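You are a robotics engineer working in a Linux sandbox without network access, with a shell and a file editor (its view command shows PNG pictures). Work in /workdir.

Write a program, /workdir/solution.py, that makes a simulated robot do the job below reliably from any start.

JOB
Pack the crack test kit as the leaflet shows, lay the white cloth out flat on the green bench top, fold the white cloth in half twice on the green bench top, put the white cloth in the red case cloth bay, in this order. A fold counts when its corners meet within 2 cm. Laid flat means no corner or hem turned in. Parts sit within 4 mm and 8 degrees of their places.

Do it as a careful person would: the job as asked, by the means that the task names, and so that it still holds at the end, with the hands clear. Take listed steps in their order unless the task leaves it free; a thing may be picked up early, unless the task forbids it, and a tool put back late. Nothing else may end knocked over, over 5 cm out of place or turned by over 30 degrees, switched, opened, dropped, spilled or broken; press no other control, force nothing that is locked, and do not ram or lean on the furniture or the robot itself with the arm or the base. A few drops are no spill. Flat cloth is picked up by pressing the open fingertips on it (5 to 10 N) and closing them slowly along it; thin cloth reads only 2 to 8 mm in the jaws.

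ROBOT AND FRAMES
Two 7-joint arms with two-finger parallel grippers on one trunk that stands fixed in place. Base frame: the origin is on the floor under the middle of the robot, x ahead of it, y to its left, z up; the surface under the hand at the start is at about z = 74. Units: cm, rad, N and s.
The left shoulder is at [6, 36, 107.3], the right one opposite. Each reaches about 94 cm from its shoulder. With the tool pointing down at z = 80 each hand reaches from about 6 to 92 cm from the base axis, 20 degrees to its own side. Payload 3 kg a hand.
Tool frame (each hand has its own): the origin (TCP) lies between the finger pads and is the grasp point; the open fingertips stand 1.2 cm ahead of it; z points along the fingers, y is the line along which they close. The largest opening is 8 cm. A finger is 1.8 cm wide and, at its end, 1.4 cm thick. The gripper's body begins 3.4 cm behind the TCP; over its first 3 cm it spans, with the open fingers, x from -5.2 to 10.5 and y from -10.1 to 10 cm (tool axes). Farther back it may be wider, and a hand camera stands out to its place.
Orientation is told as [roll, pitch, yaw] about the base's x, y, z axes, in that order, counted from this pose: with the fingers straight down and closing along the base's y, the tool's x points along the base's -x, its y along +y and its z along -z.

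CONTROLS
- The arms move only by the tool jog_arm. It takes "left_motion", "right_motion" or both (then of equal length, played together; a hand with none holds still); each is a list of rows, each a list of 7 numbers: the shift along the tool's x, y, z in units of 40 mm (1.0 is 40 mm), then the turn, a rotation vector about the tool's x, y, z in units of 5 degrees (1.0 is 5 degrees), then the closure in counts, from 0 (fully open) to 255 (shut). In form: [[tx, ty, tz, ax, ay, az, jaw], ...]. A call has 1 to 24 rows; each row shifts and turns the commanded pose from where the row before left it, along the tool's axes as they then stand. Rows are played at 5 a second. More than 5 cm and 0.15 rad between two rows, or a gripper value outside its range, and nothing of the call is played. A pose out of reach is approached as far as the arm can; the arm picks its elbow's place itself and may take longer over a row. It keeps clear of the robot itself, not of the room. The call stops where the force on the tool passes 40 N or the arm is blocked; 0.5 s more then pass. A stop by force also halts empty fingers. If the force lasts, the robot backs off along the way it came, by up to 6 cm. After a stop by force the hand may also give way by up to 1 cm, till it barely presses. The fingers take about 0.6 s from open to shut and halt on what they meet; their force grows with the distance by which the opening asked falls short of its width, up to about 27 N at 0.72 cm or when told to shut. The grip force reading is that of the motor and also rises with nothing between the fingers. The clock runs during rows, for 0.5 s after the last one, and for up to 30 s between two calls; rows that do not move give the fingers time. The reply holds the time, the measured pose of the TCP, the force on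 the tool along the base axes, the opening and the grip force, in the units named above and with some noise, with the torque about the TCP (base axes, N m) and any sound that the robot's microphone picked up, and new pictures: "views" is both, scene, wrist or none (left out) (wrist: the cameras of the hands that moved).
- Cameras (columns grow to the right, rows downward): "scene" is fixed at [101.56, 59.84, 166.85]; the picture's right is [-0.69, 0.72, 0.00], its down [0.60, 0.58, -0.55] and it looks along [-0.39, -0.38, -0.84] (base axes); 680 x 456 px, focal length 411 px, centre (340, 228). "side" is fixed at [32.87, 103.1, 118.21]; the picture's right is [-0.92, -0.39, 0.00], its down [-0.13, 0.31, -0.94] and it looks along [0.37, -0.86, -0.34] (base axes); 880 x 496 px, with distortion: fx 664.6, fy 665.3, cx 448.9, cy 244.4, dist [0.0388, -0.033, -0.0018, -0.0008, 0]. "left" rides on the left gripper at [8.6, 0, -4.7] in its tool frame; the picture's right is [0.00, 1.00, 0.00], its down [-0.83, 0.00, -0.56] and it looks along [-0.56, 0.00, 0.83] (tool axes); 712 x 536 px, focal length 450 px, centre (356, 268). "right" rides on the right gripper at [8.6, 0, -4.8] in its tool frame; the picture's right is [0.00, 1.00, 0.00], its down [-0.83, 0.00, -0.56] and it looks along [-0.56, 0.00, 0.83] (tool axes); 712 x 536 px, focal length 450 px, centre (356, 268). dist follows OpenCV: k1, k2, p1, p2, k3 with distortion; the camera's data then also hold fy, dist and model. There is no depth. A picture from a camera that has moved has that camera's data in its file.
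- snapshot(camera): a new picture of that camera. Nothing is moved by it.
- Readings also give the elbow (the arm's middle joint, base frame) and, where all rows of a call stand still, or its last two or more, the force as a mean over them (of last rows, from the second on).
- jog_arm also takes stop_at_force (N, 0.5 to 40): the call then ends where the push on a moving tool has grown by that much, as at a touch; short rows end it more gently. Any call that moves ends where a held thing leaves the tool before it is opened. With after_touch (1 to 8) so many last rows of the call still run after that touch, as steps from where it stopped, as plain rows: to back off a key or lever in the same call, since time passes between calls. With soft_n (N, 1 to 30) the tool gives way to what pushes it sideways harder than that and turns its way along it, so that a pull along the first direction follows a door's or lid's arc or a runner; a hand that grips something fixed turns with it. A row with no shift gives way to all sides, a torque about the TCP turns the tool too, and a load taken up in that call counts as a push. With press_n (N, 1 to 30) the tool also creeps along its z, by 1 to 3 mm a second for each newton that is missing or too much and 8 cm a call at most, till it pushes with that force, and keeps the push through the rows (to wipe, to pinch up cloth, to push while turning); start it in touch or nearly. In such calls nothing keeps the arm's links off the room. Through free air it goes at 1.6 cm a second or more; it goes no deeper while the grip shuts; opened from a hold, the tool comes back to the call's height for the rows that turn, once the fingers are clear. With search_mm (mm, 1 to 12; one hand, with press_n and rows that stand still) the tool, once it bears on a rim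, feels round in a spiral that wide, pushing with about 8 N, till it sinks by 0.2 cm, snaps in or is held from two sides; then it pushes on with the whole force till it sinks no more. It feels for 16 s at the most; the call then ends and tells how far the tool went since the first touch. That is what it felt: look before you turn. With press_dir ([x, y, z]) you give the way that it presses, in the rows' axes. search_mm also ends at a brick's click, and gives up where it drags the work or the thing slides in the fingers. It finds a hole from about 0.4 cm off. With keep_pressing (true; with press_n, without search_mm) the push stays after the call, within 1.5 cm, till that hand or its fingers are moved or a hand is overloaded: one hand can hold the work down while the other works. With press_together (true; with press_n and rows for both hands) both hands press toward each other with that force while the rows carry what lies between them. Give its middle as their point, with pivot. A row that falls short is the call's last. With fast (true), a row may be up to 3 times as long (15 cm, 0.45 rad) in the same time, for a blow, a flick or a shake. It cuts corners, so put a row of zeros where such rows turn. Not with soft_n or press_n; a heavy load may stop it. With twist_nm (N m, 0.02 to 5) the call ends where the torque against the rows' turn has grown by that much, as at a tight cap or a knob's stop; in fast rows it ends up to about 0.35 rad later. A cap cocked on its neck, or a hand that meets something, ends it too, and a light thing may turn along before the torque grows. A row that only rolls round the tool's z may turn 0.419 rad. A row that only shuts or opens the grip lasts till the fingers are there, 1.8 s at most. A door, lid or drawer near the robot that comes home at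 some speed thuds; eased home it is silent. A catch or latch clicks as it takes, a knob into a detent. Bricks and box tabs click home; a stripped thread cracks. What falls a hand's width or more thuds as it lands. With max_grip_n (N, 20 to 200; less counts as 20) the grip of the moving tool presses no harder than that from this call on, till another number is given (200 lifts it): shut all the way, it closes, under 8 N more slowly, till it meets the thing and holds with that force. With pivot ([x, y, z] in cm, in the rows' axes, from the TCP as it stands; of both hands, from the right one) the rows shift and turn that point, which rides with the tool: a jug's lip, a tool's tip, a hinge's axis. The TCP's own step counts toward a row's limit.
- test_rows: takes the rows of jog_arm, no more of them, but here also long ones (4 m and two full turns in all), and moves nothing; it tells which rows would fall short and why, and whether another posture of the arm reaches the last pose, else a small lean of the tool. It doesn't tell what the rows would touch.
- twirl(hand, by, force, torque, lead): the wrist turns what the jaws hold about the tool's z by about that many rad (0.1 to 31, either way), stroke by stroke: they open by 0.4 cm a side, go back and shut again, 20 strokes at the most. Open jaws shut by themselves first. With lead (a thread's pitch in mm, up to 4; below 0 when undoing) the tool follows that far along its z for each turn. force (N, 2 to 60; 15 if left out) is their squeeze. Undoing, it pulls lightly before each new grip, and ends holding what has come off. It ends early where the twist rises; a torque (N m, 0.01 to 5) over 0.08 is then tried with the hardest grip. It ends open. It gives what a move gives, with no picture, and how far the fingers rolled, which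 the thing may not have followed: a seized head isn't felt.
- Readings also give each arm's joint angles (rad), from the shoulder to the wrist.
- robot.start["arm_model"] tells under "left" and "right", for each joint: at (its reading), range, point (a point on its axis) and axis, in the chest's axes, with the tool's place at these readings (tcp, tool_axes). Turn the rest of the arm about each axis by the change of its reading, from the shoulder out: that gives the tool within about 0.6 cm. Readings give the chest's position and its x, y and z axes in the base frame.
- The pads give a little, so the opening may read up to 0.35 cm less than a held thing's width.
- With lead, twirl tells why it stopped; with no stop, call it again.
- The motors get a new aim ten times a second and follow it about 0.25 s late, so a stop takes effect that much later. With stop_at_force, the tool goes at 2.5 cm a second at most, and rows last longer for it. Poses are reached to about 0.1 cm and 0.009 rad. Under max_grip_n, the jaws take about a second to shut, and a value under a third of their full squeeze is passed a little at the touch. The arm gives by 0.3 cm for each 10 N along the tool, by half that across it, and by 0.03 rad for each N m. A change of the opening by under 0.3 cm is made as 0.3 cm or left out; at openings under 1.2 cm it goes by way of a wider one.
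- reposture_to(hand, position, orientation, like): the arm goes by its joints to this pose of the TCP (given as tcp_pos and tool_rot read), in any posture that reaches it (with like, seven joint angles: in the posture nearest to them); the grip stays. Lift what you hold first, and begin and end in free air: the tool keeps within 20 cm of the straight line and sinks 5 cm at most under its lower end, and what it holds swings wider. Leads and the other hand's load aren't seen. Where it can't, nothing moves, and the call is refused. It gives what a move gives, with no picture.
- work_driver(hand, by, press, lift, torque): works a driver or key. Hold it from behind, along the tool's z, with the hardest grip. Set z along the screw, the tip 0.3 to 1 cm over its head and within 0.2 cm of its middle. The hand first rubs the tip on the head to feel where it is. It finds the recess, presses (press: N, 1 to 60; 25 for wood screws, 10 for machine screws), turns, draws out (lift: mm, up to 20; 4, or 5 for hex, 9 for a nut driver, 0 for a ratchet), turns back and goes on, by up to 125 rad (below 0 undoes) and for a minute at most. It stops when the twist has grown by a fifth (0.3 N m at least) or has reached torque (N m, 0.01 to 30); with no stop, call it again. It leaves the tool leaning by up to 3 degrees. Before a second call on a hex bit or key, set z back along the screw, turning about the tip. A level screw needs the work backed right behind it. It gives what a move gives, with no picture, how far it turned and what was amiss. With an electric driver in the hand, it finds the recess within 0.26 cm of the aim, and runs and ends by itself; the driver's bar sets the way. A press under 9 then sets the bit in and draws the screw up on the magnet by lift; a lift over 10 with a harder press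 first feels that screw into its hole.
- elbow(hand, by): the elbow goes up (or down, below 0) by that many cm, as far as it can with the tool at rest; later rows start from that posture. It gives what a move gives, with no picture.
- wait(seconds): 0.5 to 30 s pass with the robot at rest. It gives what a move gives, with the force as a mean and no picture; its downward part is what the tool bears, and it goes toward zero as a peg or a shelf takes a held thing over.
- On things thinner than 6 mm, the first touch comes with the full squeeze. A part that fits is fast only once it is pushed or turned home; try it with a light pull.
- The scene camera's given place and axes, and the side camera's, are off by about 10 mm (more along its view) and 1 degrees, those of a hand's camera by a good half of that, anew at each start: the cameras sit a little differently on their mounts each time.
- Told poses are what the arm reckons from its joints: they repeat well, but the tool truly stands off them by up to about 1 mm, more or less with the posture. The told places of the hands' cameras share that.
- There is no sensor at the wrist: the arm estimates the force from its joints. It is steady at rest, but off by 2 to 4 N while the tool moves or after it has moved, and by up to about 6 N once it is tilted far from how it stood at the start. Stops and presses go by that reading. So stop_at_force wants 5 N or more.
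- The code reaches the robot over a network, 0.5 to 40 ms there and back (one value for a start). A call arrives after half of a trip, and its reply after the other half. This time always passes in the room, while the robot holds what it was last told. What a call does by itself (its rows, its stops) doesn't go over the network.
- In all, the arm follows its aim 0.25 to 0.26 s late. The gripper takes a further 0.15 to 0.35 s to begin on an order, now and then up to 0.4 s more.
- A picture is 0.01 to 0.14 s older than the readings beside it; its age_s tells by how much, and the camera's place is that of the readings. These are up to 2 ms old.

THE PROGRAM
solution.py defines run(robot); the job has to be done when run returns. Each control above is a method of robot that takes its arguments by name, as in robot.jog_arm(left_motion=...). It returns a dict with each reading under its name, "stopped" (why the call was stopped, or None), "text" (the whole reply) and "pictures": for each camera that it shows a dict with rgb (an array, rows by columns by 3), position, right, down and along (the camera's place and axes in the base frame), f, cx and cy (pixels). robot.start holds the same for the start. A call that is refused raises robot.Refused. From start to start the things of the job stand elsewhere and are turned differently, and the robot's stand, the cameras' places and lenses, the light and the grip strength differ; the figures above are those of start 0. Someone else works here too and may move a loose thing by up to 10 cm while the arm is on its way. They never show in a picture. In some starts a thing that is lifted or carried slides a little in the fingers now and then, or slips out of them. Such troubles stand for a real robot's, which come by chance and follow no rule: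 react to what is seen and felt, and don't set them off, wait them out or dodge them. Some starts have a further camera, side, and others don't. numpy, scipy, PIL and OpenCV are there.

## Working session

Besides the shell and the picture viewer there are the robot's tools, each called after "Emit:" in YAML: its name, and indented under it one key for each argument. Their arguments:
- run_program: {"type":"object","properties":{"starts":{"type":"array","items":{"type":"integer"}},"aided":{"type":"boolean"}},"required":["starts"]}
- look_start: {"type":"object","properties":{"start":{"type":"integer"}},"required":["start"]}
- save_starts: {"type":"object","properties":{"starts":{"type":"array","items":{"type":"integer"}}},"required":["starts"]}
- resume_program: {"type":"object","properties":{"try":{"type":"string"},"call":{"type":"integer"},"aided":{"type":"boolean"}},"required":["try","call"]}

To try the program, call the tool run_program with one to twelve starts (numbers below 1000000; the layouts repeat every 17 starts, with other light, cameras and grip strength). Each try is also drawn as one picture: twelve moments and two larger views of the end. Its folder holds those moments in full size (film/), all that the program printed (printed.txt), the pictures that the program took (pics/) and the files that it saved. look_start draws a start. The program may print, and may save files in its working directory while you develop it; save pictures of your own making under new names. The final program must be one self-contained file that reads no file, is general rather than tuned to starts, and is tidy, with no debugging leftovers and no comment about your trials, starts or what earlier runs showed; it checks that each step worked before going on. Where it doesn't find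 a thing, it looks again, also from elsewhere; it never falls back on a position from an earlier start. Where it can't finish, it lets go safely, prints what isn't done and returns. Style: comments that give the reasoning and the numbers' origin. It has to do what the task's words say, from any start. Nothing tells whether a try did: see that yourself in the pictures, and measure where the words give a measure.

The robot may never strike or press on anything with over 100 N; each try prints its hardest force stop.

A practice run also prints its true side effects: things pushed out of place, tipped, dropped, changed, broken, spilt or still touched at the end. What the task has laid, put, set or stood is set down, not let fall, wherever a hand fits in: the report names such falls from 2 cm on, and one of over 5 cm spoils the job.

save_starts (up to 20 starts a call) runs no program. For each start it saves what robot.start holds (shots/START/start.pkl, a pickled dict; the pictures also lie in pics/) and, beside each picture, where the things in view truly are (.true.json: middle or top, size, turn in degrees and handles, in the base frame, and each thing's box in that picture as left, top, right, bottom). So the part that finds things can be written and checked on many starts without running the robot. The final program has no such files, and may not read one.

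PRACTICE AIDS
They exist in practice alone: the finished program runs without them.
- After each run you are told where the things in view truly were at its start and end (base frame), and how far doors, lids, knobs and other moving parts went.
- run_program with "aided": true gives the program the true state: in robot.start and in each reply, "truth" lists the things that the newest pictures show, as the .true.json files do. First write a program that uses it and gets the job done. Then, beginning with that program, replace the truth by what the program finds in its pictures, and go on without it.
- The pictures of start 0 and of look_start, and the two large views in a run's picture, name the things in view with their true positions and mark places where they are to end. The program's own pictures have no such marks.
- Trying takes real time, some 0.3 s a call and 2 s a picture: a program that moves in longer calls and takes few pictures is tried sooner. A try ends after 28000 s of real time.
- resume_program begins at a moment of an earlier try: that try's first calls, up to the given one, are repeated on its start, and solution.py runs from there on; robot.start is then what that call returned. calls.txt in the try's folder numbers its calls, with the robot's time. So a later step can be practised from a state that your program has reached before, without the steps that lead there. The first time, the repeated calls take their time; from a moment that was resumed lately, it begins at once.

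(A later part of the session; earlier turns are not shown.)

```bash
cd /workdir && cat dev/m8_cloth.py | sed -n 1,620p; cat dev/m9_main.py
```

```text
# ---------------------------------------------------------------- handling the cloth

class Mishap(Exception):
    """The cloth has got away, or an arm was stopped while it held it."""


TOUCH_Z = BENCH_Z + FINGERTIP + 0.3
HOVER_Z = 88.0
# Where the right hand's camera looks for the cloth, from the case's middle.
CLOTH_VIEWS = [(4, -58), (4, -80), (4, -36), (22, -58)]


def see_cloth(w, hand="right", near=None, distance=50):
    """Looks where the cloth should be, then from other headings and places till all of it is seen."""
    low, high = (w.near_edge + 0.4, w.case.middle[1] - 98.5), (w.near_edge + 60.5, w.case.middle[1] + 10)
    views, places = [], [w.case.xy(offset) for offset in CLOTH_VIEWS]
    xy = places.pop(0) if near is None else near
    for yaw in (0.0, 0.7, -0.7, 0.0, 0.7, -0.7):
        views.append(w.look_at(hand, xy, distance, yaw))
        sheet = Sheet(views, low, high, BENCH_Z + 0.3, [w.case.footprint] + w.leaflet[:1])
        if sheet.whole:
            return sheet
        hand, distance, xy = "right", 50, sheet.middle if sheet.found or not places else places.pop(0)
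    raise Unfinished("the cloth is not to be seen")


def leaned(pose, toward):
    """The pose with the fingers swung toward a level vector, by its length in rad."""
    axes = Rotation.from_rotvec(np.cross(at(toward, 0), UP)).as_matrix() @ pose.axes
    roll, pitch, yaw = Rotation.from_matrix(axes @ TOOL_DOWN).as_euler("xyz")
    return pose.but(yaw=pose.yaw + wrap(yaw - pose.yaw), tilt=-pitch, roll=roll)


def within_reach(hand, pose):
    """The pose with the fingers swung outward where the arm is too short, and inward where it is too close."""
    outward = unit(pose.p[:2] - SHOULDER[hand][:2])
    options = [leaned(pose, outward * lean) for lean in sorted(np.arange(-0.7, 0.46, 0.05), key=abs)]
    return options[np.argmax(np.minimum(Postures(hand, options).elbow_spare, 0.5))]


def level_reach(hand, pose):
    """The same by tilting as far as that will do, so that both fingertips stay equally high."""
    options = [pose.but(tilt=pose.tilt + tilt) for tilt in np.arange(0, 0.46, 0.05)]
    return within_reach(hand, options[np.argmax(np.minimum(Postures(hand, options).elbow_spare, 0.7))])


def facing(middle, z, span, angle=0.0, lean=0.0, splay=0.0, turns=(0.0, 0.0), reach=within_reach):
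    """Both hands shut, span apart and facing each other, the fingers closing along the heading angle.
    They lean toward that heading, are splayed so that the wrists stand apart, and turned each by its own."""
    poses = {}
    for hand, side, turn in zip(HANDS, (1, -1), turns):
        pose = Pose(at(middle + side * span / 2 * left_of(heading(angle)), z), angle - side * math.pi / 2 + turn, splay, gap=0.0)
        poses[hand] = reach(hand, leaned(pose, lean * heading(angle)))
    return poses


def opened(poses, gap):
    return {hand: pose.but(gap=gap) for hand, pose in poses.items()}


def paths(stations):
    return {hand: [poses[hand] for poses in stations] for hand in stations[0]}


def carry(w, stations, step, **options):
    """Takes the hands that hold the cloth through these poses."""
    stopped = w.arms.play(paths(stations), step=step, **options)
    if (stopped and "stop_at_force" not in options) or min(map(w.arms.width, stations[0])) < 0.05:
        raise Mishap(stopped)
    return stopped


def close_up(w, view, xy, z=BENCH_Z + 0.2):
    """The cloth within 7 cm of xy."""
    return Sheet([view], np.maximum(xy - 7, (w.near_edge + 0.3, -999)), xy + 7, z)


def hover(w, sheet, poses):
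    """Brings the hands over these poses. Returns what each sees of the cloth under it, or None where
    one was stopped or the cloth has been moved since it was seen."""
    for hand in HANDS:
        if hand not in poses or w.arms.twist(hand) > 1.0:
            w.park(hand)
    for hand in reversed(HANDS):
        if hand in poses and w.travel(hand, poses[hand].at_height(HOVER_Z)):
            return None
    seen, spots = {}, sheet.inner_spots(1.0)
    for hand, pose in poses.items():
        view, near = w.look(hand), spots[np.linalg.norm(spots - pose.p[:2], axis=1) < 18]
        if view.read(view.project(np.c_[near, np.full(len(near), BENCH_Z + 0.3)]), "bench").sum() > 12:
            return None
        seen[hand] = close_up(w, view, pose.p[:2])
    return seen


def press(w, poses, force):
    """Sets the fingertips on the cloth. The push takes about 2 s to build up; before that the pads slide."""
    arms = w.arms
    if arms.play({hand: [pose.moved(UP * 2.4)] for hand, pose in poses.items()}):
        return False
    arms.play({hand: [pose.moved(UP * 0.6)] for hand, pose in poses.items()}, step=0.7)
    return not arms.play({hand: [arms.aim[hand]] * 13 for hand in poses}, press_n=force)


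def withdraw(w, hands):
    w.arms.play({hand: [w.arms.aim[hand].at_height(max(w.arms.aim[hand].p[2], HOVER_Z))] for hand in hands})


def slide(w, sheet, hand, pose, shift, turn):
    """Slides and turns the cloth under the fingertips. It grips itself better than the bench, so its layers keep together."""
    if hover(w, sheet, {hand: pose}) and press(w, {hand: pose}, 6):
        start = w.arms.aim[hand]
        w.arms.move(hand, start.but(p=start.p + at(shift, 0), yaw=start.yaw + turn), step=1.0, turn=0.1, press_n=6)
    withdraw(w, [hand])


def unpinch(w, poses, shifts=None):
    """Sets pinched cloth down and opens the fingers while they press on it, which draws the pleat flat."""
    arms, shifts = w.arms, shifts or dict.fromkeys(poses, np.zeros(3))
    # The fingertips stop short of the top layer by 0.2 cm, and by 1 cm over a stack, which bunches under them.
    arms.play({hand: [pose.moved(UP * (1.0 if pose.p[2] > TOUCH_Z + 0.2 else 0.2)).but(gap=0.0)] for hand, pose in poses.items()}, step=0.7)
    rows, shares = {}, np.clip(np.arange(-7, 16) / 12, 0, 1)
    for hand, pose in poses.items():
        start, width = arms.aim[hand], arms.width(hand)
        # The fingers begin about one row after the arm, so they are told one row earlier.
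        rows[hand] = [start.moved(way * shifts[hand]).but(gap=share and width + share * (pose.gap - width)) for way, share in zip(shares, shares[1:])]
    arms.play(rows, step=9.0, press_n=7)
    withdraw(w, poses)


def close_fingers(w, hands, to, step, **options):
    """Closes them by steps; the last 1.7 cm go in one, as short steps there end in a weak grip."""
    arms = w.arms
    for _ in range(3):
        gaps = [*np.arange(max(arms.aim[hand].gap for hand in hands) - 0.5, max(to + 0.3, 1.7), -step), to, to]
        stopped = arms.play({hand: [arms.aim[hand].but(gap=min(gap, arms.aim[hand].gap)) for gap in gaps] for hand in hands}, **options)
        # A pleat that buckles between the pads reads as a thing that left them, which ends the call.
        if not stopped or "40 N" in stopped:
            break
        for hand in hands:
            arms.aim[hand] = arms.aim[hand].but(gap=arms.width(hand))


def pinch(w, poses, force, lift_off=0.0, widths=(0.08, 8.0)):
    """Pinches up the cloth, with one hand or both. Returns the hands whose opening is not between the widths;
    if there are any, the cloth is left lying. A pleat reads about 0.2 cm for each layer in it.
    From the opening lift_off on, the fingers close a little above the bench, on the flanks of the pleat."""
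    arms = w.arms
    if not press(w, poses, force):
        withdraw(w, poses)
        return list(poses)
    close_fingers(w, poses, lift_off, 0.6 if min(pose.gap for pose in poses.values()) > 7 else 1.0, press_n=force)
    if lift_off:
        arms.play({hand: [pose.moved(UP * 0.9).but(gap=lift_off)] for hand, pose in poses.items()}, step=0.5)
        close_fingers(w, poses, 0.0, 0.8)
    arms.play({hand: [arms.aim[hand].at_height(TOUCH_Z + 2.3).but(gap=0.0)] for hand in poses}, step=1.0)
    missed = [hand for hand in poses if not widths[0] < arms.width(hand) < widths[1]]
    if missed:
        unpinch(w, poses)
    return missed


def lay_down_loosely(w):
    """After a mishap: what hangs in the hands is brought over the bench and laid down drawn out.
    By one corner the cloth hangs 48 cm deep."""
    arms, near = w.arms, np.array([w.near_edge, w.case.middle[1]])
    holding = [hand for hand in HANDS if arms.width(hand) > 0.05 and arms.aim[hand].gap == 0]
    for hand in HANDS:
        if hand not in holding:
            arms.set_gap(hand, 8.0)
            w.park(hand)
    if len(holding) == 2:
        span = np.linalg.norm(arms.aim["left"].p - arms.aim["right"].p)
        arms.play(paths([facing(near + [12, -50], 114, span), facing(near + [34, -50], TOUCH_Z + 2, span)]), step=2.0)
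    elif holding:
        hand, = holding
        out = max(22, 56 - w.near_edge)
        way = [(out, -38, 124), (out, -84, TOUCH_Z + 2)] if hand == "right" else [(12, -50, 120), (34, -42, TOUCH_Z + 2)]
        way = [at(arms.aim[hand].p, 112)] + [at(near + [x, y], z) for x, y, z in way]
        arms.move(hand, *(within_reach(hand, Pose(p, gap=0.0)) for p in way), step=2.0)
    if holding:
        arms.play({hand: [arms.aim[hand].but(gap=4.0)] for hand in holding})
        withdraw(w, holding)


# ---------------------------------------------------------------- laying it flat

# Rumpled cloth buckles between fingers 3 cm apart, which fit on a narrow strip; flat cloth needs 5 cm.
NARROW, WIDE = 3.0, 5.0


def corner_pinch(corner, partner, diagonal, gap):
    """The pinch on a corner, facing the other corner. It closes along the diagonal or along the side hem;
    a corner that will not buckle one way does so the other. The outer pad stands on the very corner."""
    shared, side = sorted(corner.legs, key=lambda leg: -leg @ (partner.xy - corner.xy))
    inward = unit(side + shared) if diagonal else side
    across = left_of(inward) * np.sign(left_of(inward) @ shared)
    depth = (1.3 if diagonal else 0.9) + gap / 2 + 0.4 * (gap - NARROW)
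    return Pose(at(corner.xy + depth * inward + (0 if diagonal else 1.1) * across, TOUCH_Z), bearing_of(across), gap=gap)


def usable(w, hand, poses, spare, room):
    postures = Postures(hand, poses)
    return (postures.spare > spare) & (postures.clearance(w.obstacles()) > room)


def slid(xy, centre, shift, turn):
    return centre + shift + (xy - centre) @ turn_z(turn)[:2, :2].T


def is_open(sheet):
    """Whether the cloth is spread out, but for pleats and turned tips."""
    return sheet.area > 0.85 * CLOTH_SIDE ** 2


def far_corners(sheet):
    """Of an open cloth, left and right. One whose tip is turned in counts from its crease."""
    near_left, near_right, far_right, far_left = sheet.quad(0.0)[0]
    pair = []
    for xy, ends in ((far_left, (far_right, near_left)), (far_right, (far_left, near_right))):
        legs, blunt = tuple(unit(end - xy) for end in ends), np.linalg.norm(sheet.outline - xy, axis=1).min()
        pair.append(Corner(xy + max(blunt - 0.6, 0) * unit(sum(legs)), legs, 0.0))
    return pair


def plan_pinches(w, sheet, pair, styles):
    """The least slide of the cloth after which the hands can pinch this pair of corners, left and right.
    Returns (cost, shift, turn, the pinches as the cloth now lies), or None."""
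    line = bearing_of(pair[0].xy - pair[1].xy) - math.pi / 2
    pinches = {hand: corner_pinch(corner, partner, *styles[hand]) for hand, corner, partner in zip(HANDS, pair, pair[::-1])}
    spots, moves = sheet.inner_spots(0.3)[::5], []
    if Postures("left", [pinches["left"]]).distance(Postures("right", [pinches["right"]])) < 2.0:
        return None
    # Rumpled cloth is stiff enough to be turned by the fingertips; open cloth would wrinkle.
    for turn in [0.0] if is_open(sheet) else np.arange(-4, 5) * 0.35:
        # Hands on a line more than 0.9 rad from the shoulders' line would cross the arms.
        if abs(wrap(line + turn)) < 0.9:
            shifts = lattice(np.arange(-30, 31, 2.0), np.arange(-36, 45, 2.0))
            places = slid(spots, sheet.middle, shifts[:, None], turn)
            on_bench = (places[..., 0] > w.near_edge) & (places[..., 0] < w.near_edge + 61) & (places[..., 1] > w.case.middle[1] - 99)
            places = np.concatenate([places, np.full(places.shape[:2] + (1,), BENCH_Z)], -1)
            free = np.min([column.distance(places).min(1) for column in [w.case.footprint] + w.leaflet[:1]], axis=0) > 2
            moves += [(np.linalg.norm(shift) + 30 * abs(turn), shift, turn) for shift, fine in zip(shifts, free & (on_bench.mean(1) > 0.9))
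                      if fine or not (turn or shift.any())]
    moves.sort(key=lambda move: move[0])
    for first in range(0, len(moves), 200):
        some = moves[first:first + 200]
        # A slide aims well inside the limits, since it is not exact.
        slack, fine = np.array([1.5 * (cost > 0) for cost, _, _ in some]), True
        for hand, side in zip(HANDS, (1, -1)):
            pose = pinches[hand]
            poses = [pose.but(p=at(slid(pose.p[:2], sheet.middle, shift, turn), TOUCH_Z), yaw=wrap(pose.yaw + turn + side * math.pi / 2) - side * math.pi / 2)
                     for _, shift, turn in some]
            fine &= usable(w, hand, poses, 0.5 + slack, 0.5 + slack * 0.5) & (np.array([q.p[0] for q in poses]) > w.near_edge + 3 + slack)
        if fine.any():
            return (*some[fine.argmax()], pinches)
    return None


def plan_lift(w, sheet, shunned, styles):
    """Chooses two corners that seem to share a hem; those near the shunned spots have been tried in vain.
    They are to lie on the cloth's far side: taken from the near side, their tips would end turned over.
    Returns the shift and turn that the cloth needs first and the pinches, or None."""
    corners, pairs = far_corners(sheet) if is_open(sheet) else sheet.corners()[:6], []
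    for a in corners:
        for b in corners:
            line = b.xy - a.xy
            astray = sum(1 - max(leg @ unit(line) * way for leg in corner.legs) for corner, way in ((a, 1), (b, -1)))
            if 14 < np.linalg.norm(line) < CLOTH_SIDE + 1.5 and (a.xy - sheet.middle) @ left_of(line) > 0:
                vain = sum(np.linalg.norm(corner.xy - xy) < 3 for corner in (a, b) for xy in shunned)
                pairs.append((a.doubt + b.doubt + 2 * astray + 0.3 * vain, (a, b)))
    best = None
    for doubt, pair in sorted(pairs, key=lambda option: option[0]):
        if best and doubt > best[0]:
            break
        plan = plan_pinches(w, sheet, pair, styles)
        if plan and (not best or doubt + 0.02 * plan[0] < best[0]):
            best = (doubt + 0.02 * plan[0], *plan[1:])
    return best and best[1:]


def slide_whole(w, sheet, shift, turn):
    """Slides the cloth by a spot on its leading side, so that it is pulled rather than pushed."""
    spots = sheet.inner_spots(2.0)
    lead = sheet.middle + 10 * unit(shift) / (1 + 5 * abs(turn))
    spots, options = spots[np.argsort(np.linalg.norm(spots - lead, axis=1))[:60]], []
    for hand in HANDS:
        starts = [Pose(at(xy, TOUCH_Z), yaw, gap=7.0) for xy in spots for yaw in np.arange(-1.8, 1.81, 0.3)]
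< truncated lines 291-369 >
...(0.08, thickest)):
            return lay_down_loosely(w)
        sheet = see_cloth(w, near=sheet.middle)


def is_flat(sheet):
    """The hems are a little wavy and the corners round. The cloth bends no tighter than about 2.3 cm, so a hem
    that is turned in shortens a side by that much, and a tip that is turned in blunts its corner by 1.6 cm."""
    if sheet.area < 0.96 * CLOTH_SIDE ** 2:
        return False
    short, _, blunt = sheet.misfit(0.0, CLOTH_SIDE, CLOTH_SIDE)
    return short < 1.6 and blunt < 1.3


def overhangs(w, sheet):
    return (sheet.outline[:, 0] < w.near_edge + 0.9).sum() * CELL > 4


def lay_flat(w):
    """Slides the cloth till two corners of one hem can be pinched, and spreads it by them, as often as it takes.
    A hand that misses tries another way of pinching. Returns the cloth as seen lying flat."""
    near, shunned, styles = None, [], {"left": (True, NARROW), "right": (False, NARROW)}
    shakes, area_before = 0, 0.0
    for _ in range(16):
        sheet = see_cloth(w, near=near)
        near = sheet.middle
        if area_before and overhangs(w, sheet) and not shunned and sheet.outline[:, 0].max() < w.near_edge + CLOTH_SIDE + 6:
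            plan = (np.array([max(w.near_edge + CLOTH_SIDE + 3 - sheet.outline[:, 0].max(), 3.0), 0.0]), 0.0, None)
        elif is_flat(sheet):
            return sheet
        else:
            # Spreading that opens it no further has taken creases for corners.
            plan = (is_open(sheet) or sheet.area > 1.05 * area_before) and plan_lift(w, sheet, shunned, styles)
        if not plan:
            shake_out(w, sheet, 1 if shakes % 2 else -1)
            near, shunned, shakes, area_before = None, [], shakes + 1, 0.0
            continue
        shift, turn, pinches = plan
        if turn or shift.any():
            slide_whole(w, sheet, shift, turn)
            near = near + shift
            continue
        pinches = {hand: pose.but(yaw=wrap(pose.yaw + side * math.pi / 2) - side * math.pi / 2) for (hand, pose), side in zip(pinches.items(), (1, -1))}
        if hover(w, sheet, pinches):
            missed = pinch(w, pinches, 12 if any(gap == WIDE for _, gap in styles.values()) else 7)
            for hand in missed:
                diagonal, gap = styles[hand]
                shunned.append(pinches[hand].p[:2])
                styles[hand] = (diagonal != (gap == WIDE), WIDE)
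            if not missed:
                near, shunned, styles, area_before = spread(w, styles), [], dict.fromkeys(HANDS, (True, WIDE)), sheet.area
    raise Unfinished("the cloth does not lie flat")


# ---------------------------------------------------------------- folding

@dataclass(frozen=True)
class Fold:
    """How a middle line is pinched, for a cloth whose blue hems lie near and left."""
    inside: tuple           # how far inside the line's left and right end
    ahead: tuple            # how far ahead of the middle stripe's centre there
    gap: float
    force: float
    skew: float = 0.0       # turn of the closing direction, which shifts the halves along the crease
    splay: float = 0.0
    ridge: float = 0.0      # see push_up_ridge
    lift_off: float = 0.0   # see pinch

    def mirrored(self, sideways, lengthwise):
        order, sign = -1 if sideways else 1, -1 if lengthwise else 1
        return replace(self, inside=self.inside[::order], ahead=tuple(sign * a for a in self.ahead[::order]), skew=order * sign * self.skew)


# The weave wavers by up to 0.5 cm, most at the hems, so the pinches sit well inside them. The cloth bends most
# easily along the near border of the 0.85 cm stripe. The weave is also a little askew, which would leave the far
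# half 0.4 cm off the near one; closing at a slant shifts the halves by the opening times that slant.
FIRST_FOLD = Fold(inside=(6.9, 6.9), ahead=(-0.3, -0.45), gap=WIDE, force=15, skew=-0.05)
# Two layers need the widest opening. The first crease is a stiff tube that buckles askew, so that hand keeps
# 4.4 cm off it; the hands are then 12.6 cm apart, which takes more splay.
SECOND_FOLD = Fold(inside=(4.4, 1.5), ahead=(-0.2, -0.4), gap=7.95, force=11, skew=0.05, splay=0.3, ridge=2.6, lift_off=3.4)


def blue_hems(flat):
    """How blue the near, right, far and left hems are."""
    corners = flat.quad(0.0)[0]
    return [flat.read(flat.blue, np.linspace(a, b, 40)[4:-4] + STRIPE / 2 * left_of(unit(b - a))).mean() for a, b in zip(corners, np.roll(corners, -1, 0))]


def push_up_ridge(w, poses, by):
    """Closes the pressing fingers a little and lifts them off. The low ridge that stays between them makes
    both layers buckle there, and upward, in the pinch that follows; it takes 20 N to drag the lower one."""
    arms, gap = w.arms, 7.0
    if press(w, opened(poses, gap), 20):
        arms.play({hand: [arms.aim[hand].but(gap=gap - by * share) for share in (0.25, 0.5, 0.75, 1, 1)] for hand in poses}, press_n=20)
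    arms.play({hand: [pose.moved(UP * 2.4).but(gap=arms.aim[hand].gap)] for hand, pose in poses.items()}, step=1.0)
    arms.play({hand: [pose.moved(UP * 2.4)] for hand, pose in poses.items()})


def pinch_middle_line(w, sheet, angle, fold):
    """Pinches the cloth's middle line near both ends. Returns whether both hands hold it."""
    (near_left, near_right, far_right, far_left), angle = sheet.quad(angle)
    ahead, left = heading(angle), left_of(heading(angle))
    spots = {"left": (near_left + far_left) / 2 - fold.inside[0] * left, "right": (near_right + far_right) / 2 + fold.inside[1] * left}
    poses = {hand: level_reach(hand, Pose(at(spots[hand], TOUCH_Z), angle - side * math.pi / 2 + fold.skew, fold.splay, gap=fold.gap))
             for hand, side in zip(HANDS, (1, -1))}
    seen = hover(w, sheet, poses)
    if not seen:
        return False
    for hand, side, offset in zip(HANDS, (1, -1), fold.ahead):
        poses[hand] = poses[hand].moved(at((seen[hand].stripe(spots[hand] - 0.4 * side * left, ahead) + offset) * ahead, 0))
    if fold.ridge:
        push_up_ridge(w, poses, fold.ridge)
    return not pinch(w, poses, fold.force, fold.lift_off)


def lay_doubled(w, fold, y):
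    """The cloth is lifted by its middle line, so that the halves hang with their corners together, and wiped
    over the bench's edge. Returns it as seen then, with the new crease on the far side."""
    arms, edge = w.arms, w.near_edge
    left, right = (arms.aim[hand].p[:2] for hand in HANDS)
    span, end, depth = np.linalg.norm(left - right), min(28.0, 70.0 - edge), (fold.gap - WIDE) / 7
    # Fingers that point back let the cloth trail without a kink, and keep the wrists off the shoulders.
    middle = [(3.8, 77.5, -0.4), (10, 77.2, -0.4), (18, 76.9, -0.4)]
    way = [facing(np.array([edge + x, y]), z + depth, span, 0.0, lean, fold.splay)
           for x, z, lean in [(-1.7, 95, -0.4), (-1.7, 83, -0.4)] + middle + [(end, 76.9, -0.4), (end + 3, 77.2, -0.4), (end + 5, 79.4, -0.4)]]
    carry(w, [facing((left + right) / 2, 95, span, bearing_of(left - right) - math.pi / 2, 0.0, fold.splay), way[0]], 2.0)
    carry(w, way[1:6], 1.5)
    # The pinched ridge is let go and pushed over by the rear fingers.
    arms.play(paths([opened(poses, 2.6) for poses in (way[5], way[5], way[6], way[7])]), step=0.8)
    withdraw(w, HANDS)
    return see_cloth(w, near=np.array([edge + end - 7, y]), distance=34 + span / 4)


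def fold_is_true(sheet, width):
    """Whether the outline is the rectangle it should be. Round creases and wavy hems alone put it off by up to
    2.3 cm, so only a fold that is plainly askew is told from a good one."""
    return max(sheet.misfit(0.0, CLOTH_SIDE / 2, width)) < 2.5


def fold_to_strip(w, sheet):
    near, right, far, left = blue_hems(sheet)
    fold = FIRST_FOLD.mirrored(right > left, far > near)
    for _ in range(4):
        if pinch_middle_line(w, sheet, 0.0, fold):
            return lay_doubled(w, fold, w.case.middle[1] - 45)
        sheet = see_cloth(w, near=sheet.middle)
        if not is_flat(sheet):
            raise Mishap("the cloth no longer lies flat")
    raise Mishap("the first fold was not pinched")


def folding_place(w):
    """Where the strip's middle is to lie: well out from the shoulders, as an arm cannot gauge its push
    closer in than 43 cm, and as far left as case and leaflet leave room for the left arm."""
    def room(middle):
        poses = [facing(np.array([x, middle[1]]), TOUCH_Z, CLOTH_SIDE / 2 - 3, 0.0, lean, 0.2)["left"].but(gap=8.0)
                 for x, lean in ((middle[0], 0.0), (w.near_edge + 15, -0.4), (min(w.near_edge + 33, 75), -0.4))]
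        return min(Postures("left", poses).clearance(w.obstacles()).min(), 2.5)

    return max((np.array([max(w.near_edge + 22.5, 56.0), w.case.middle[1] - y]) for y in range(38, 50)), key=room)


def fold_to_square(w, sheet):
    """The strip is turned to point away from the robot, its blue end near, and folded as before.
    Returns the square, and the side on which its four corners lie, left (1) or right (-1)."""
    _, right, _, left = blue_hems(sheet)
    place, angle = folding_place(w), math.copysign(math.pi / 2, right - left)
    # The first crease then lies on the side where the blue end was.
    fold = SECOND_FOLD.mirrored(right > left, False)
    for _ in range(7):
        corners, angle = sheet.quad(angle)
        middle = corners.mean(0)
        if abs(angle) > 0.2 or np.linalg.norm(middle - place) > 3:
            slide(w, sheet, "right", Pose(at(middle, TOUCH_Z), angle + math.pi / 2), place - middle, -angle)
            middle, angle = place, 0.0
        elif pinch_middle_line(w, sheet, angle, fold):
            return lay_doubled(w, fold, place[1]), 1 if right > left else -1
        sheet = see_cloth(w, near=middle, distance=44)
    raise Mishap("the second fold was not pinched")


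# ---------------------------------------------------------------- into the bay

def see_in_bay(w):
    views = [w.look_at("left", w.case.xy(Case.BAY), 36, yaw) for yaw in (0.0, -0.8)]
    return Sheet(views, w.case.middle - [21, 24], w.case.middle + [7.5, 21], Case.FLOOR + 0.7)


def take_by_crease(w, sheet):
    """Slides the square beside the case, its second crease toward it, and pinches that crease with the left hand."""
    place, ahead, angle, gap = w.case.xy((-8.0, -38)), w.case.yaw + math.pi / 2, 0.0, 5.4
    # The crease reads 0.3 to 0.5 cm in the jaws. Less is the outer layer alone; more is a pleat behind the crease,
    # which fans the layers out. Later attempts press harder and are less choosy.
    for force, widths in ((10, (0.27, 0.6)), (12, (0.27, 8.0)), (16, (0.27, 8.0)), (16, (0.08, 8.0))):
        corners, angle = sheet.quad(angle)
        middle = corners.mean(0)
        if np.linalg.norm(middle - place) > 3 or abs(angle - ahead) > 0.15:
            slide(w, sheet, "right", Pose(at(middle, TOUCH_Z + 0.3), angle), place - middle, ahead - angle)
            sheet = see_cloth(w, "left", place, 36)
            corners, angle = sheet.quad(ahead)
        # One finger stands on the bench as a wall; the other starts 4.6 cm in and rolls the crease against it.
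        # The hand is rolled by the 1.2 cm that this finger stands higher.
        crease = (corners[2] + corners[3]) / 2
        grasp = {"left": Pose(at(crease + (gap / 2 - 4.6) * heading(angle), TOUCH_Z + 0.3), angle - math.pi / 2, roll=-1.2 / gap, gap=gap)}
        if hover(w, sheet, grasp) and not pinch(w, grasp, force, widths=widths):
            return
        sheet = see_cloth(w, "left", place, 36)
    raise Mishap("the crease was not pinched")


# From the case's middle: the held crease clears the 78.8 cm wall with room for the cloth to sag, and comes
# down gradually, so that the square trails behind it and ends in the middle of the bay.
WAY_INTO_BAY = [(-7.5, -28, 78), (-7.2, -20, 85), (-6.6, -9, 85), (-6.0, -2, 81.5), (-5.2, 5, 79), (-4.5, 11.6, 77.3)]


def put_in_bay(w, sheet):
    """Hanging from one point the square would fall into pleats, so it is drawn low over the case's right wall."""
    case, bay = w.case, w.case.xy(Case.BAY)
    take_by_crease(w, sheet)
    carry(w, [{"left": Pose(at(case.xy((x, y)), z), case.yaw, gap=0.0)} for x, y, z in WAY_INTO_BAY], 1.2)
    w.arms.set_gap("left", 2.6)
    withdraw(w, ["left"])
    for _ in range(3):
        sheet = see_in_bay(w)
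        if not sheet.found:
            break
        if (np.abs((sheet.outline - bay) @ turn_z(case.yaw)[:2, :2]) < np.add(Case.BAY_HALF, 0.8)).all():
            return sheet
        corners, angle = sheet.quad(case.yaw)
        slide(w, sheet, "left", Pose(at(corners.mean(0), TOUCH_Z + 0.6), angle), bay - corners.mean(0), case.yaw - angle)
    raise Unfinished("the cloth does not lie within the bay")


# ---------------------------------------------------------------- the job

def fold_twice(w, may_undo):
    """Returns the square as it lies on the bench, or None where a fold came out askew and was undone."""
    w.doing = 1
    flat = lay_flat(w)
    w.doing = 2
    strip = fold_to_strip(w, flat)
    if may_undo and not fold_is_true(strip, CLOTH_SIDE):
        return shake_out(w, strip, -1)
    square, open_side = fold_to_square(w, strip)
    if not fold_is_true(square, CLOTH_SIDE / 2):
        if may_undo:
            return shake_out(w, square, open_side)
        print("Not done: the corners of the folded cloth do not meet.")
    return square


def stow_cloth(w):
    """After a fold that is askew, or a mishap, the cloth is spread and folded anew."""
    reason = None
    for attempt in range(3):
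        try:
            square = fold_twice(w, may_undo=attempt == 0)
            if square:
                w.doing = 3
                return put_in_bay(w, square)
        except Mishap as mishap:
            reason = mishap
            lay_down_loosely(w)
    raise Unfinished(reason)


def let_go_safely(w):
    """A part that is still held is lowered till it stands, the cloth is laid on the bench."""
    arms = w.arms
    for hand in HANDS:
        if arms.aim[hand].gap == 0 and arms.width(hand) > 1.5:
            arms.move(hand, arms.aim[hand].at_height(TOUCH_Z), step=0.5, stop_at_force=6)
            let_go(w, hand, arms.width(hand) + ROOM)
    if w.doing > 0:
        lay_down_loosely(w)


def check_kit(w):
    """The cloth and the hand have passed close by the parts, so they are looked at once more."""
    views = [w.look_at("left", w.case.xy((2, -2)), 44, yaw) for yaw in (0.0, -1.0)]
    for kind in KINDS:
        if not is_there(w.home(kind), views, w.others(kind)):
            print(f"Not done: the {kind.name} no longer shows in its pocket.")


STEPS = ["packing the kit", "laying the cloth flat", "folding it twice", "putting it in the bay"]


def run(robot):
    w = Workplace(robot)
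    try:
        w.survey()
        pack(w)
        stow_cloth(w)
        check_kit(w)
    except (Unfinished, robot.Refused) as reason:
        print(f"Not done: {', '.join(STEPS[w.doing:])} ({reason}).")
        let_go_safely(w)
    for hand in HANDS:
        w.park(hand)
```

View /workdir/runs/073_start237/film.png

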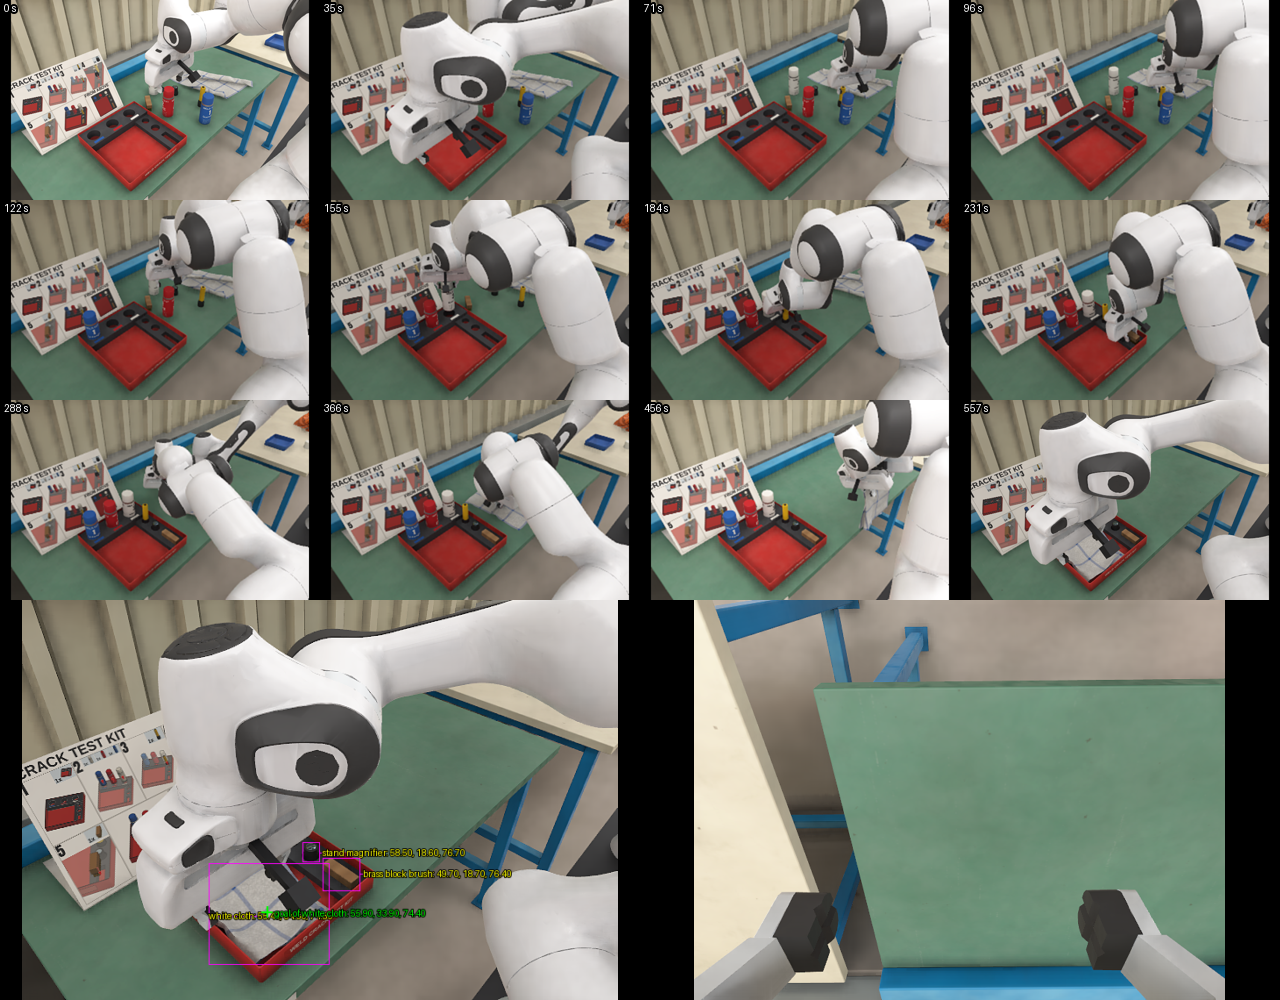

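```bash
cd /workdir && cat dev/m[0-9]*_*.py | cmp - solution.py && echo same; head -c 700 runs/073_start238/calls.txt; echo; for s in 227 228 229 230 231 232 233 234 235 236 237 238; do echo "== $s: $(grep -ci 'left the\|slip\|thud' runs/073_start$s/calls.txt)"; grep -i 'left the\|slip\|thud\|40 N\|blocked' runs/073_start$s/calls.txt | cut -c1-200 | head -6; done
python3 - <<'E'
import numpy as np
off=np.array([(12,10.45),(12,.95),(12,-8.55),(4.2,-11.37),(-2,-11.37),(-10.79,-11.37)])
R={227:((60.5,35),[(72.5,45.5),(72.6,35.9),(72.6,26.4),(64.8,23.7),(58.6,23.6),(49.7,23.7)]),
228:((55.5,25),[(67.5,35.5),(67.4,25.9),(67.5,16.4),(59.8,13.6),(53.4,13.6),(44.4,13.7)]),
229:((65.5,35),[(77.6,45.5),(77.6,35.9),(77.5,26.4),(69.7,23.7),(63.4,23.6),(54.7,23.6)]),
230:((60.5,35),[(72.6,45.5),(72.5,35.9),(72.6,26.4),(64.7,23.7),(58.5,23.5),(49.6,23.6)]),
231:((50.5,25),[(62.6,35.5),(62.5,26),(62.6,16.4),(54.7,13.7),(48.6,13.5),(39.5,13.7)]),
232:((60.5,20),[(72.5,30.6),(72.4,21.1),(72.5,11.5),(64.8,8.6),(58.5,8.5),(49.6,8.6)]),
233:((60.5,35),[(72.5,45.5),(72.5,36),(72.6,26.4),(64.7,23.7),(58.5,23.7),(49.6,23.7)]),
234:((50.5,20),[(62.6,30.4),(62.6,20.9),(62.6,11.4),(54.7,8.6),(48.4,8.7),(39.8,8.5)]),
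235:((45.5,35),[(57.6,45.5),(57.5,35.9),(57.6,26.4),(49.7,23.6),(43.6,23.6),(34.6,23.7)]),
236:((55.5,40),[(67.5,50.4),(67.5,40.9),(67.5,31.4),(59.8,28.7),(53.4,28.6),(44.6,28.7)]),
237:((60.5,30),[(72.6,40.4),(72.5,30.9),(72.5,21.5),(64.7,18.6),(58.5,18.6),(49.7,18.7)]),
238:((60.5,35),[(72.5,45.6),(72.6,36),(72.6,26.6),(64.7,23.7),(58.6,23.7),(49.7,23.6)])}
print({k:round(float(np.linalg.norm(np.array(p)-c-off,axis=1).max()),2) for k,(c,p) in R.items()})
E
```

```text
same
1 3.5 s jog_arm
2 5.4 s jog_arm
3 5.4 s snapshot
4 8.9 s jog_arm
5 9.0 s snapshot
6 12.0 s jog_arm
7 12.0 s snapshot
8 15.1 s jog_arm
9 15.1 s snapshot
10 18.2 s jog_arm
11 18.2 s snapshot
12 29.8 s jog_arm
13 34.9 s jog_arm
14 34.9 s snapshot
15 37.4 s jog_arm
16 37.4 s snapshot
17 43.2 s jog_arm
18 48.7 s jog_arm
19 49.6 s jog_arm
20 49.7 s snapshot
21 51.9 s jog_arm
22 51.9 s snapshot
23 55.5 s jog_arm
24 55.6 s snapshot
25 71.8 s jog_arm
26 71.8 s snapshot
27 75.0 s jog_arm
28 75.0 s snapshot
29 76.8 s jog_arm
30 77.9 s jog_arm
31 78.0 s snapshot
32 83.0 s jog_arm
33 83.0 s snapshot
34 84.8 s jog_arm
35 85.5 s jog_arm
36 86.2 s jog_arm
37 90.1 s jog_arm
38 91.2 s jog_arm
39 92.4 s jog_ar
== 227: 0
== 228: 0
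== 229: 0
== 230: 0
== 231: 0
== 232: 0
== 233: 0
== 234: 0
== 235: 0
== 236: 0
== 237: 0
== 238: 0
{227: 0.12, 228: 0.32, 229: 0.11, 230: 0.13, 231: 0.22, 232: 0.18, 233: 0.13, 234: 0.16, 235: 0.13, 236: 0.13, 237: 0.11, 238: 0.18}
```

View /workdir/runs/073_start231/film.png

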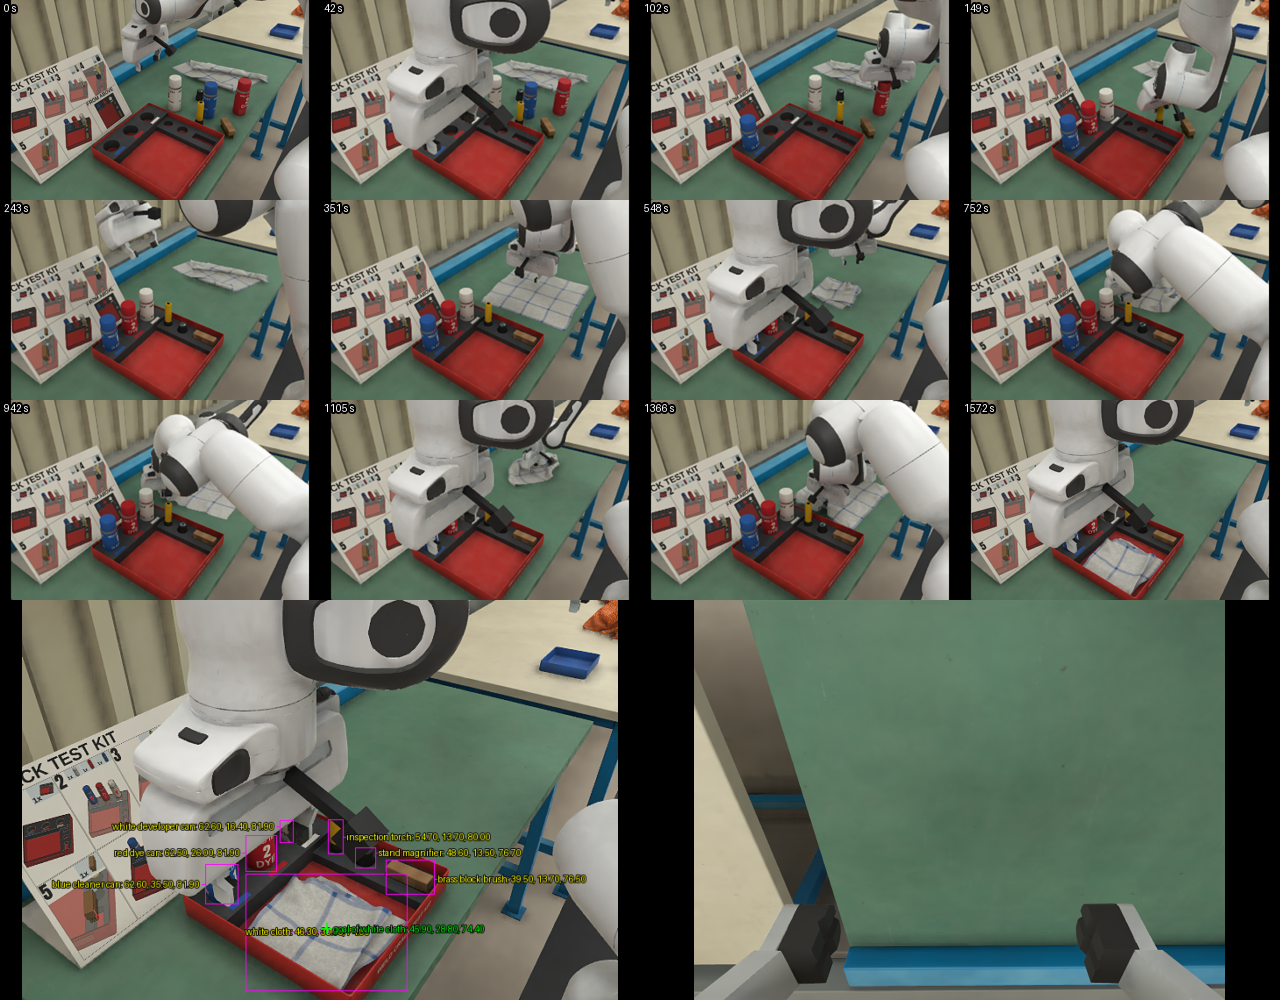

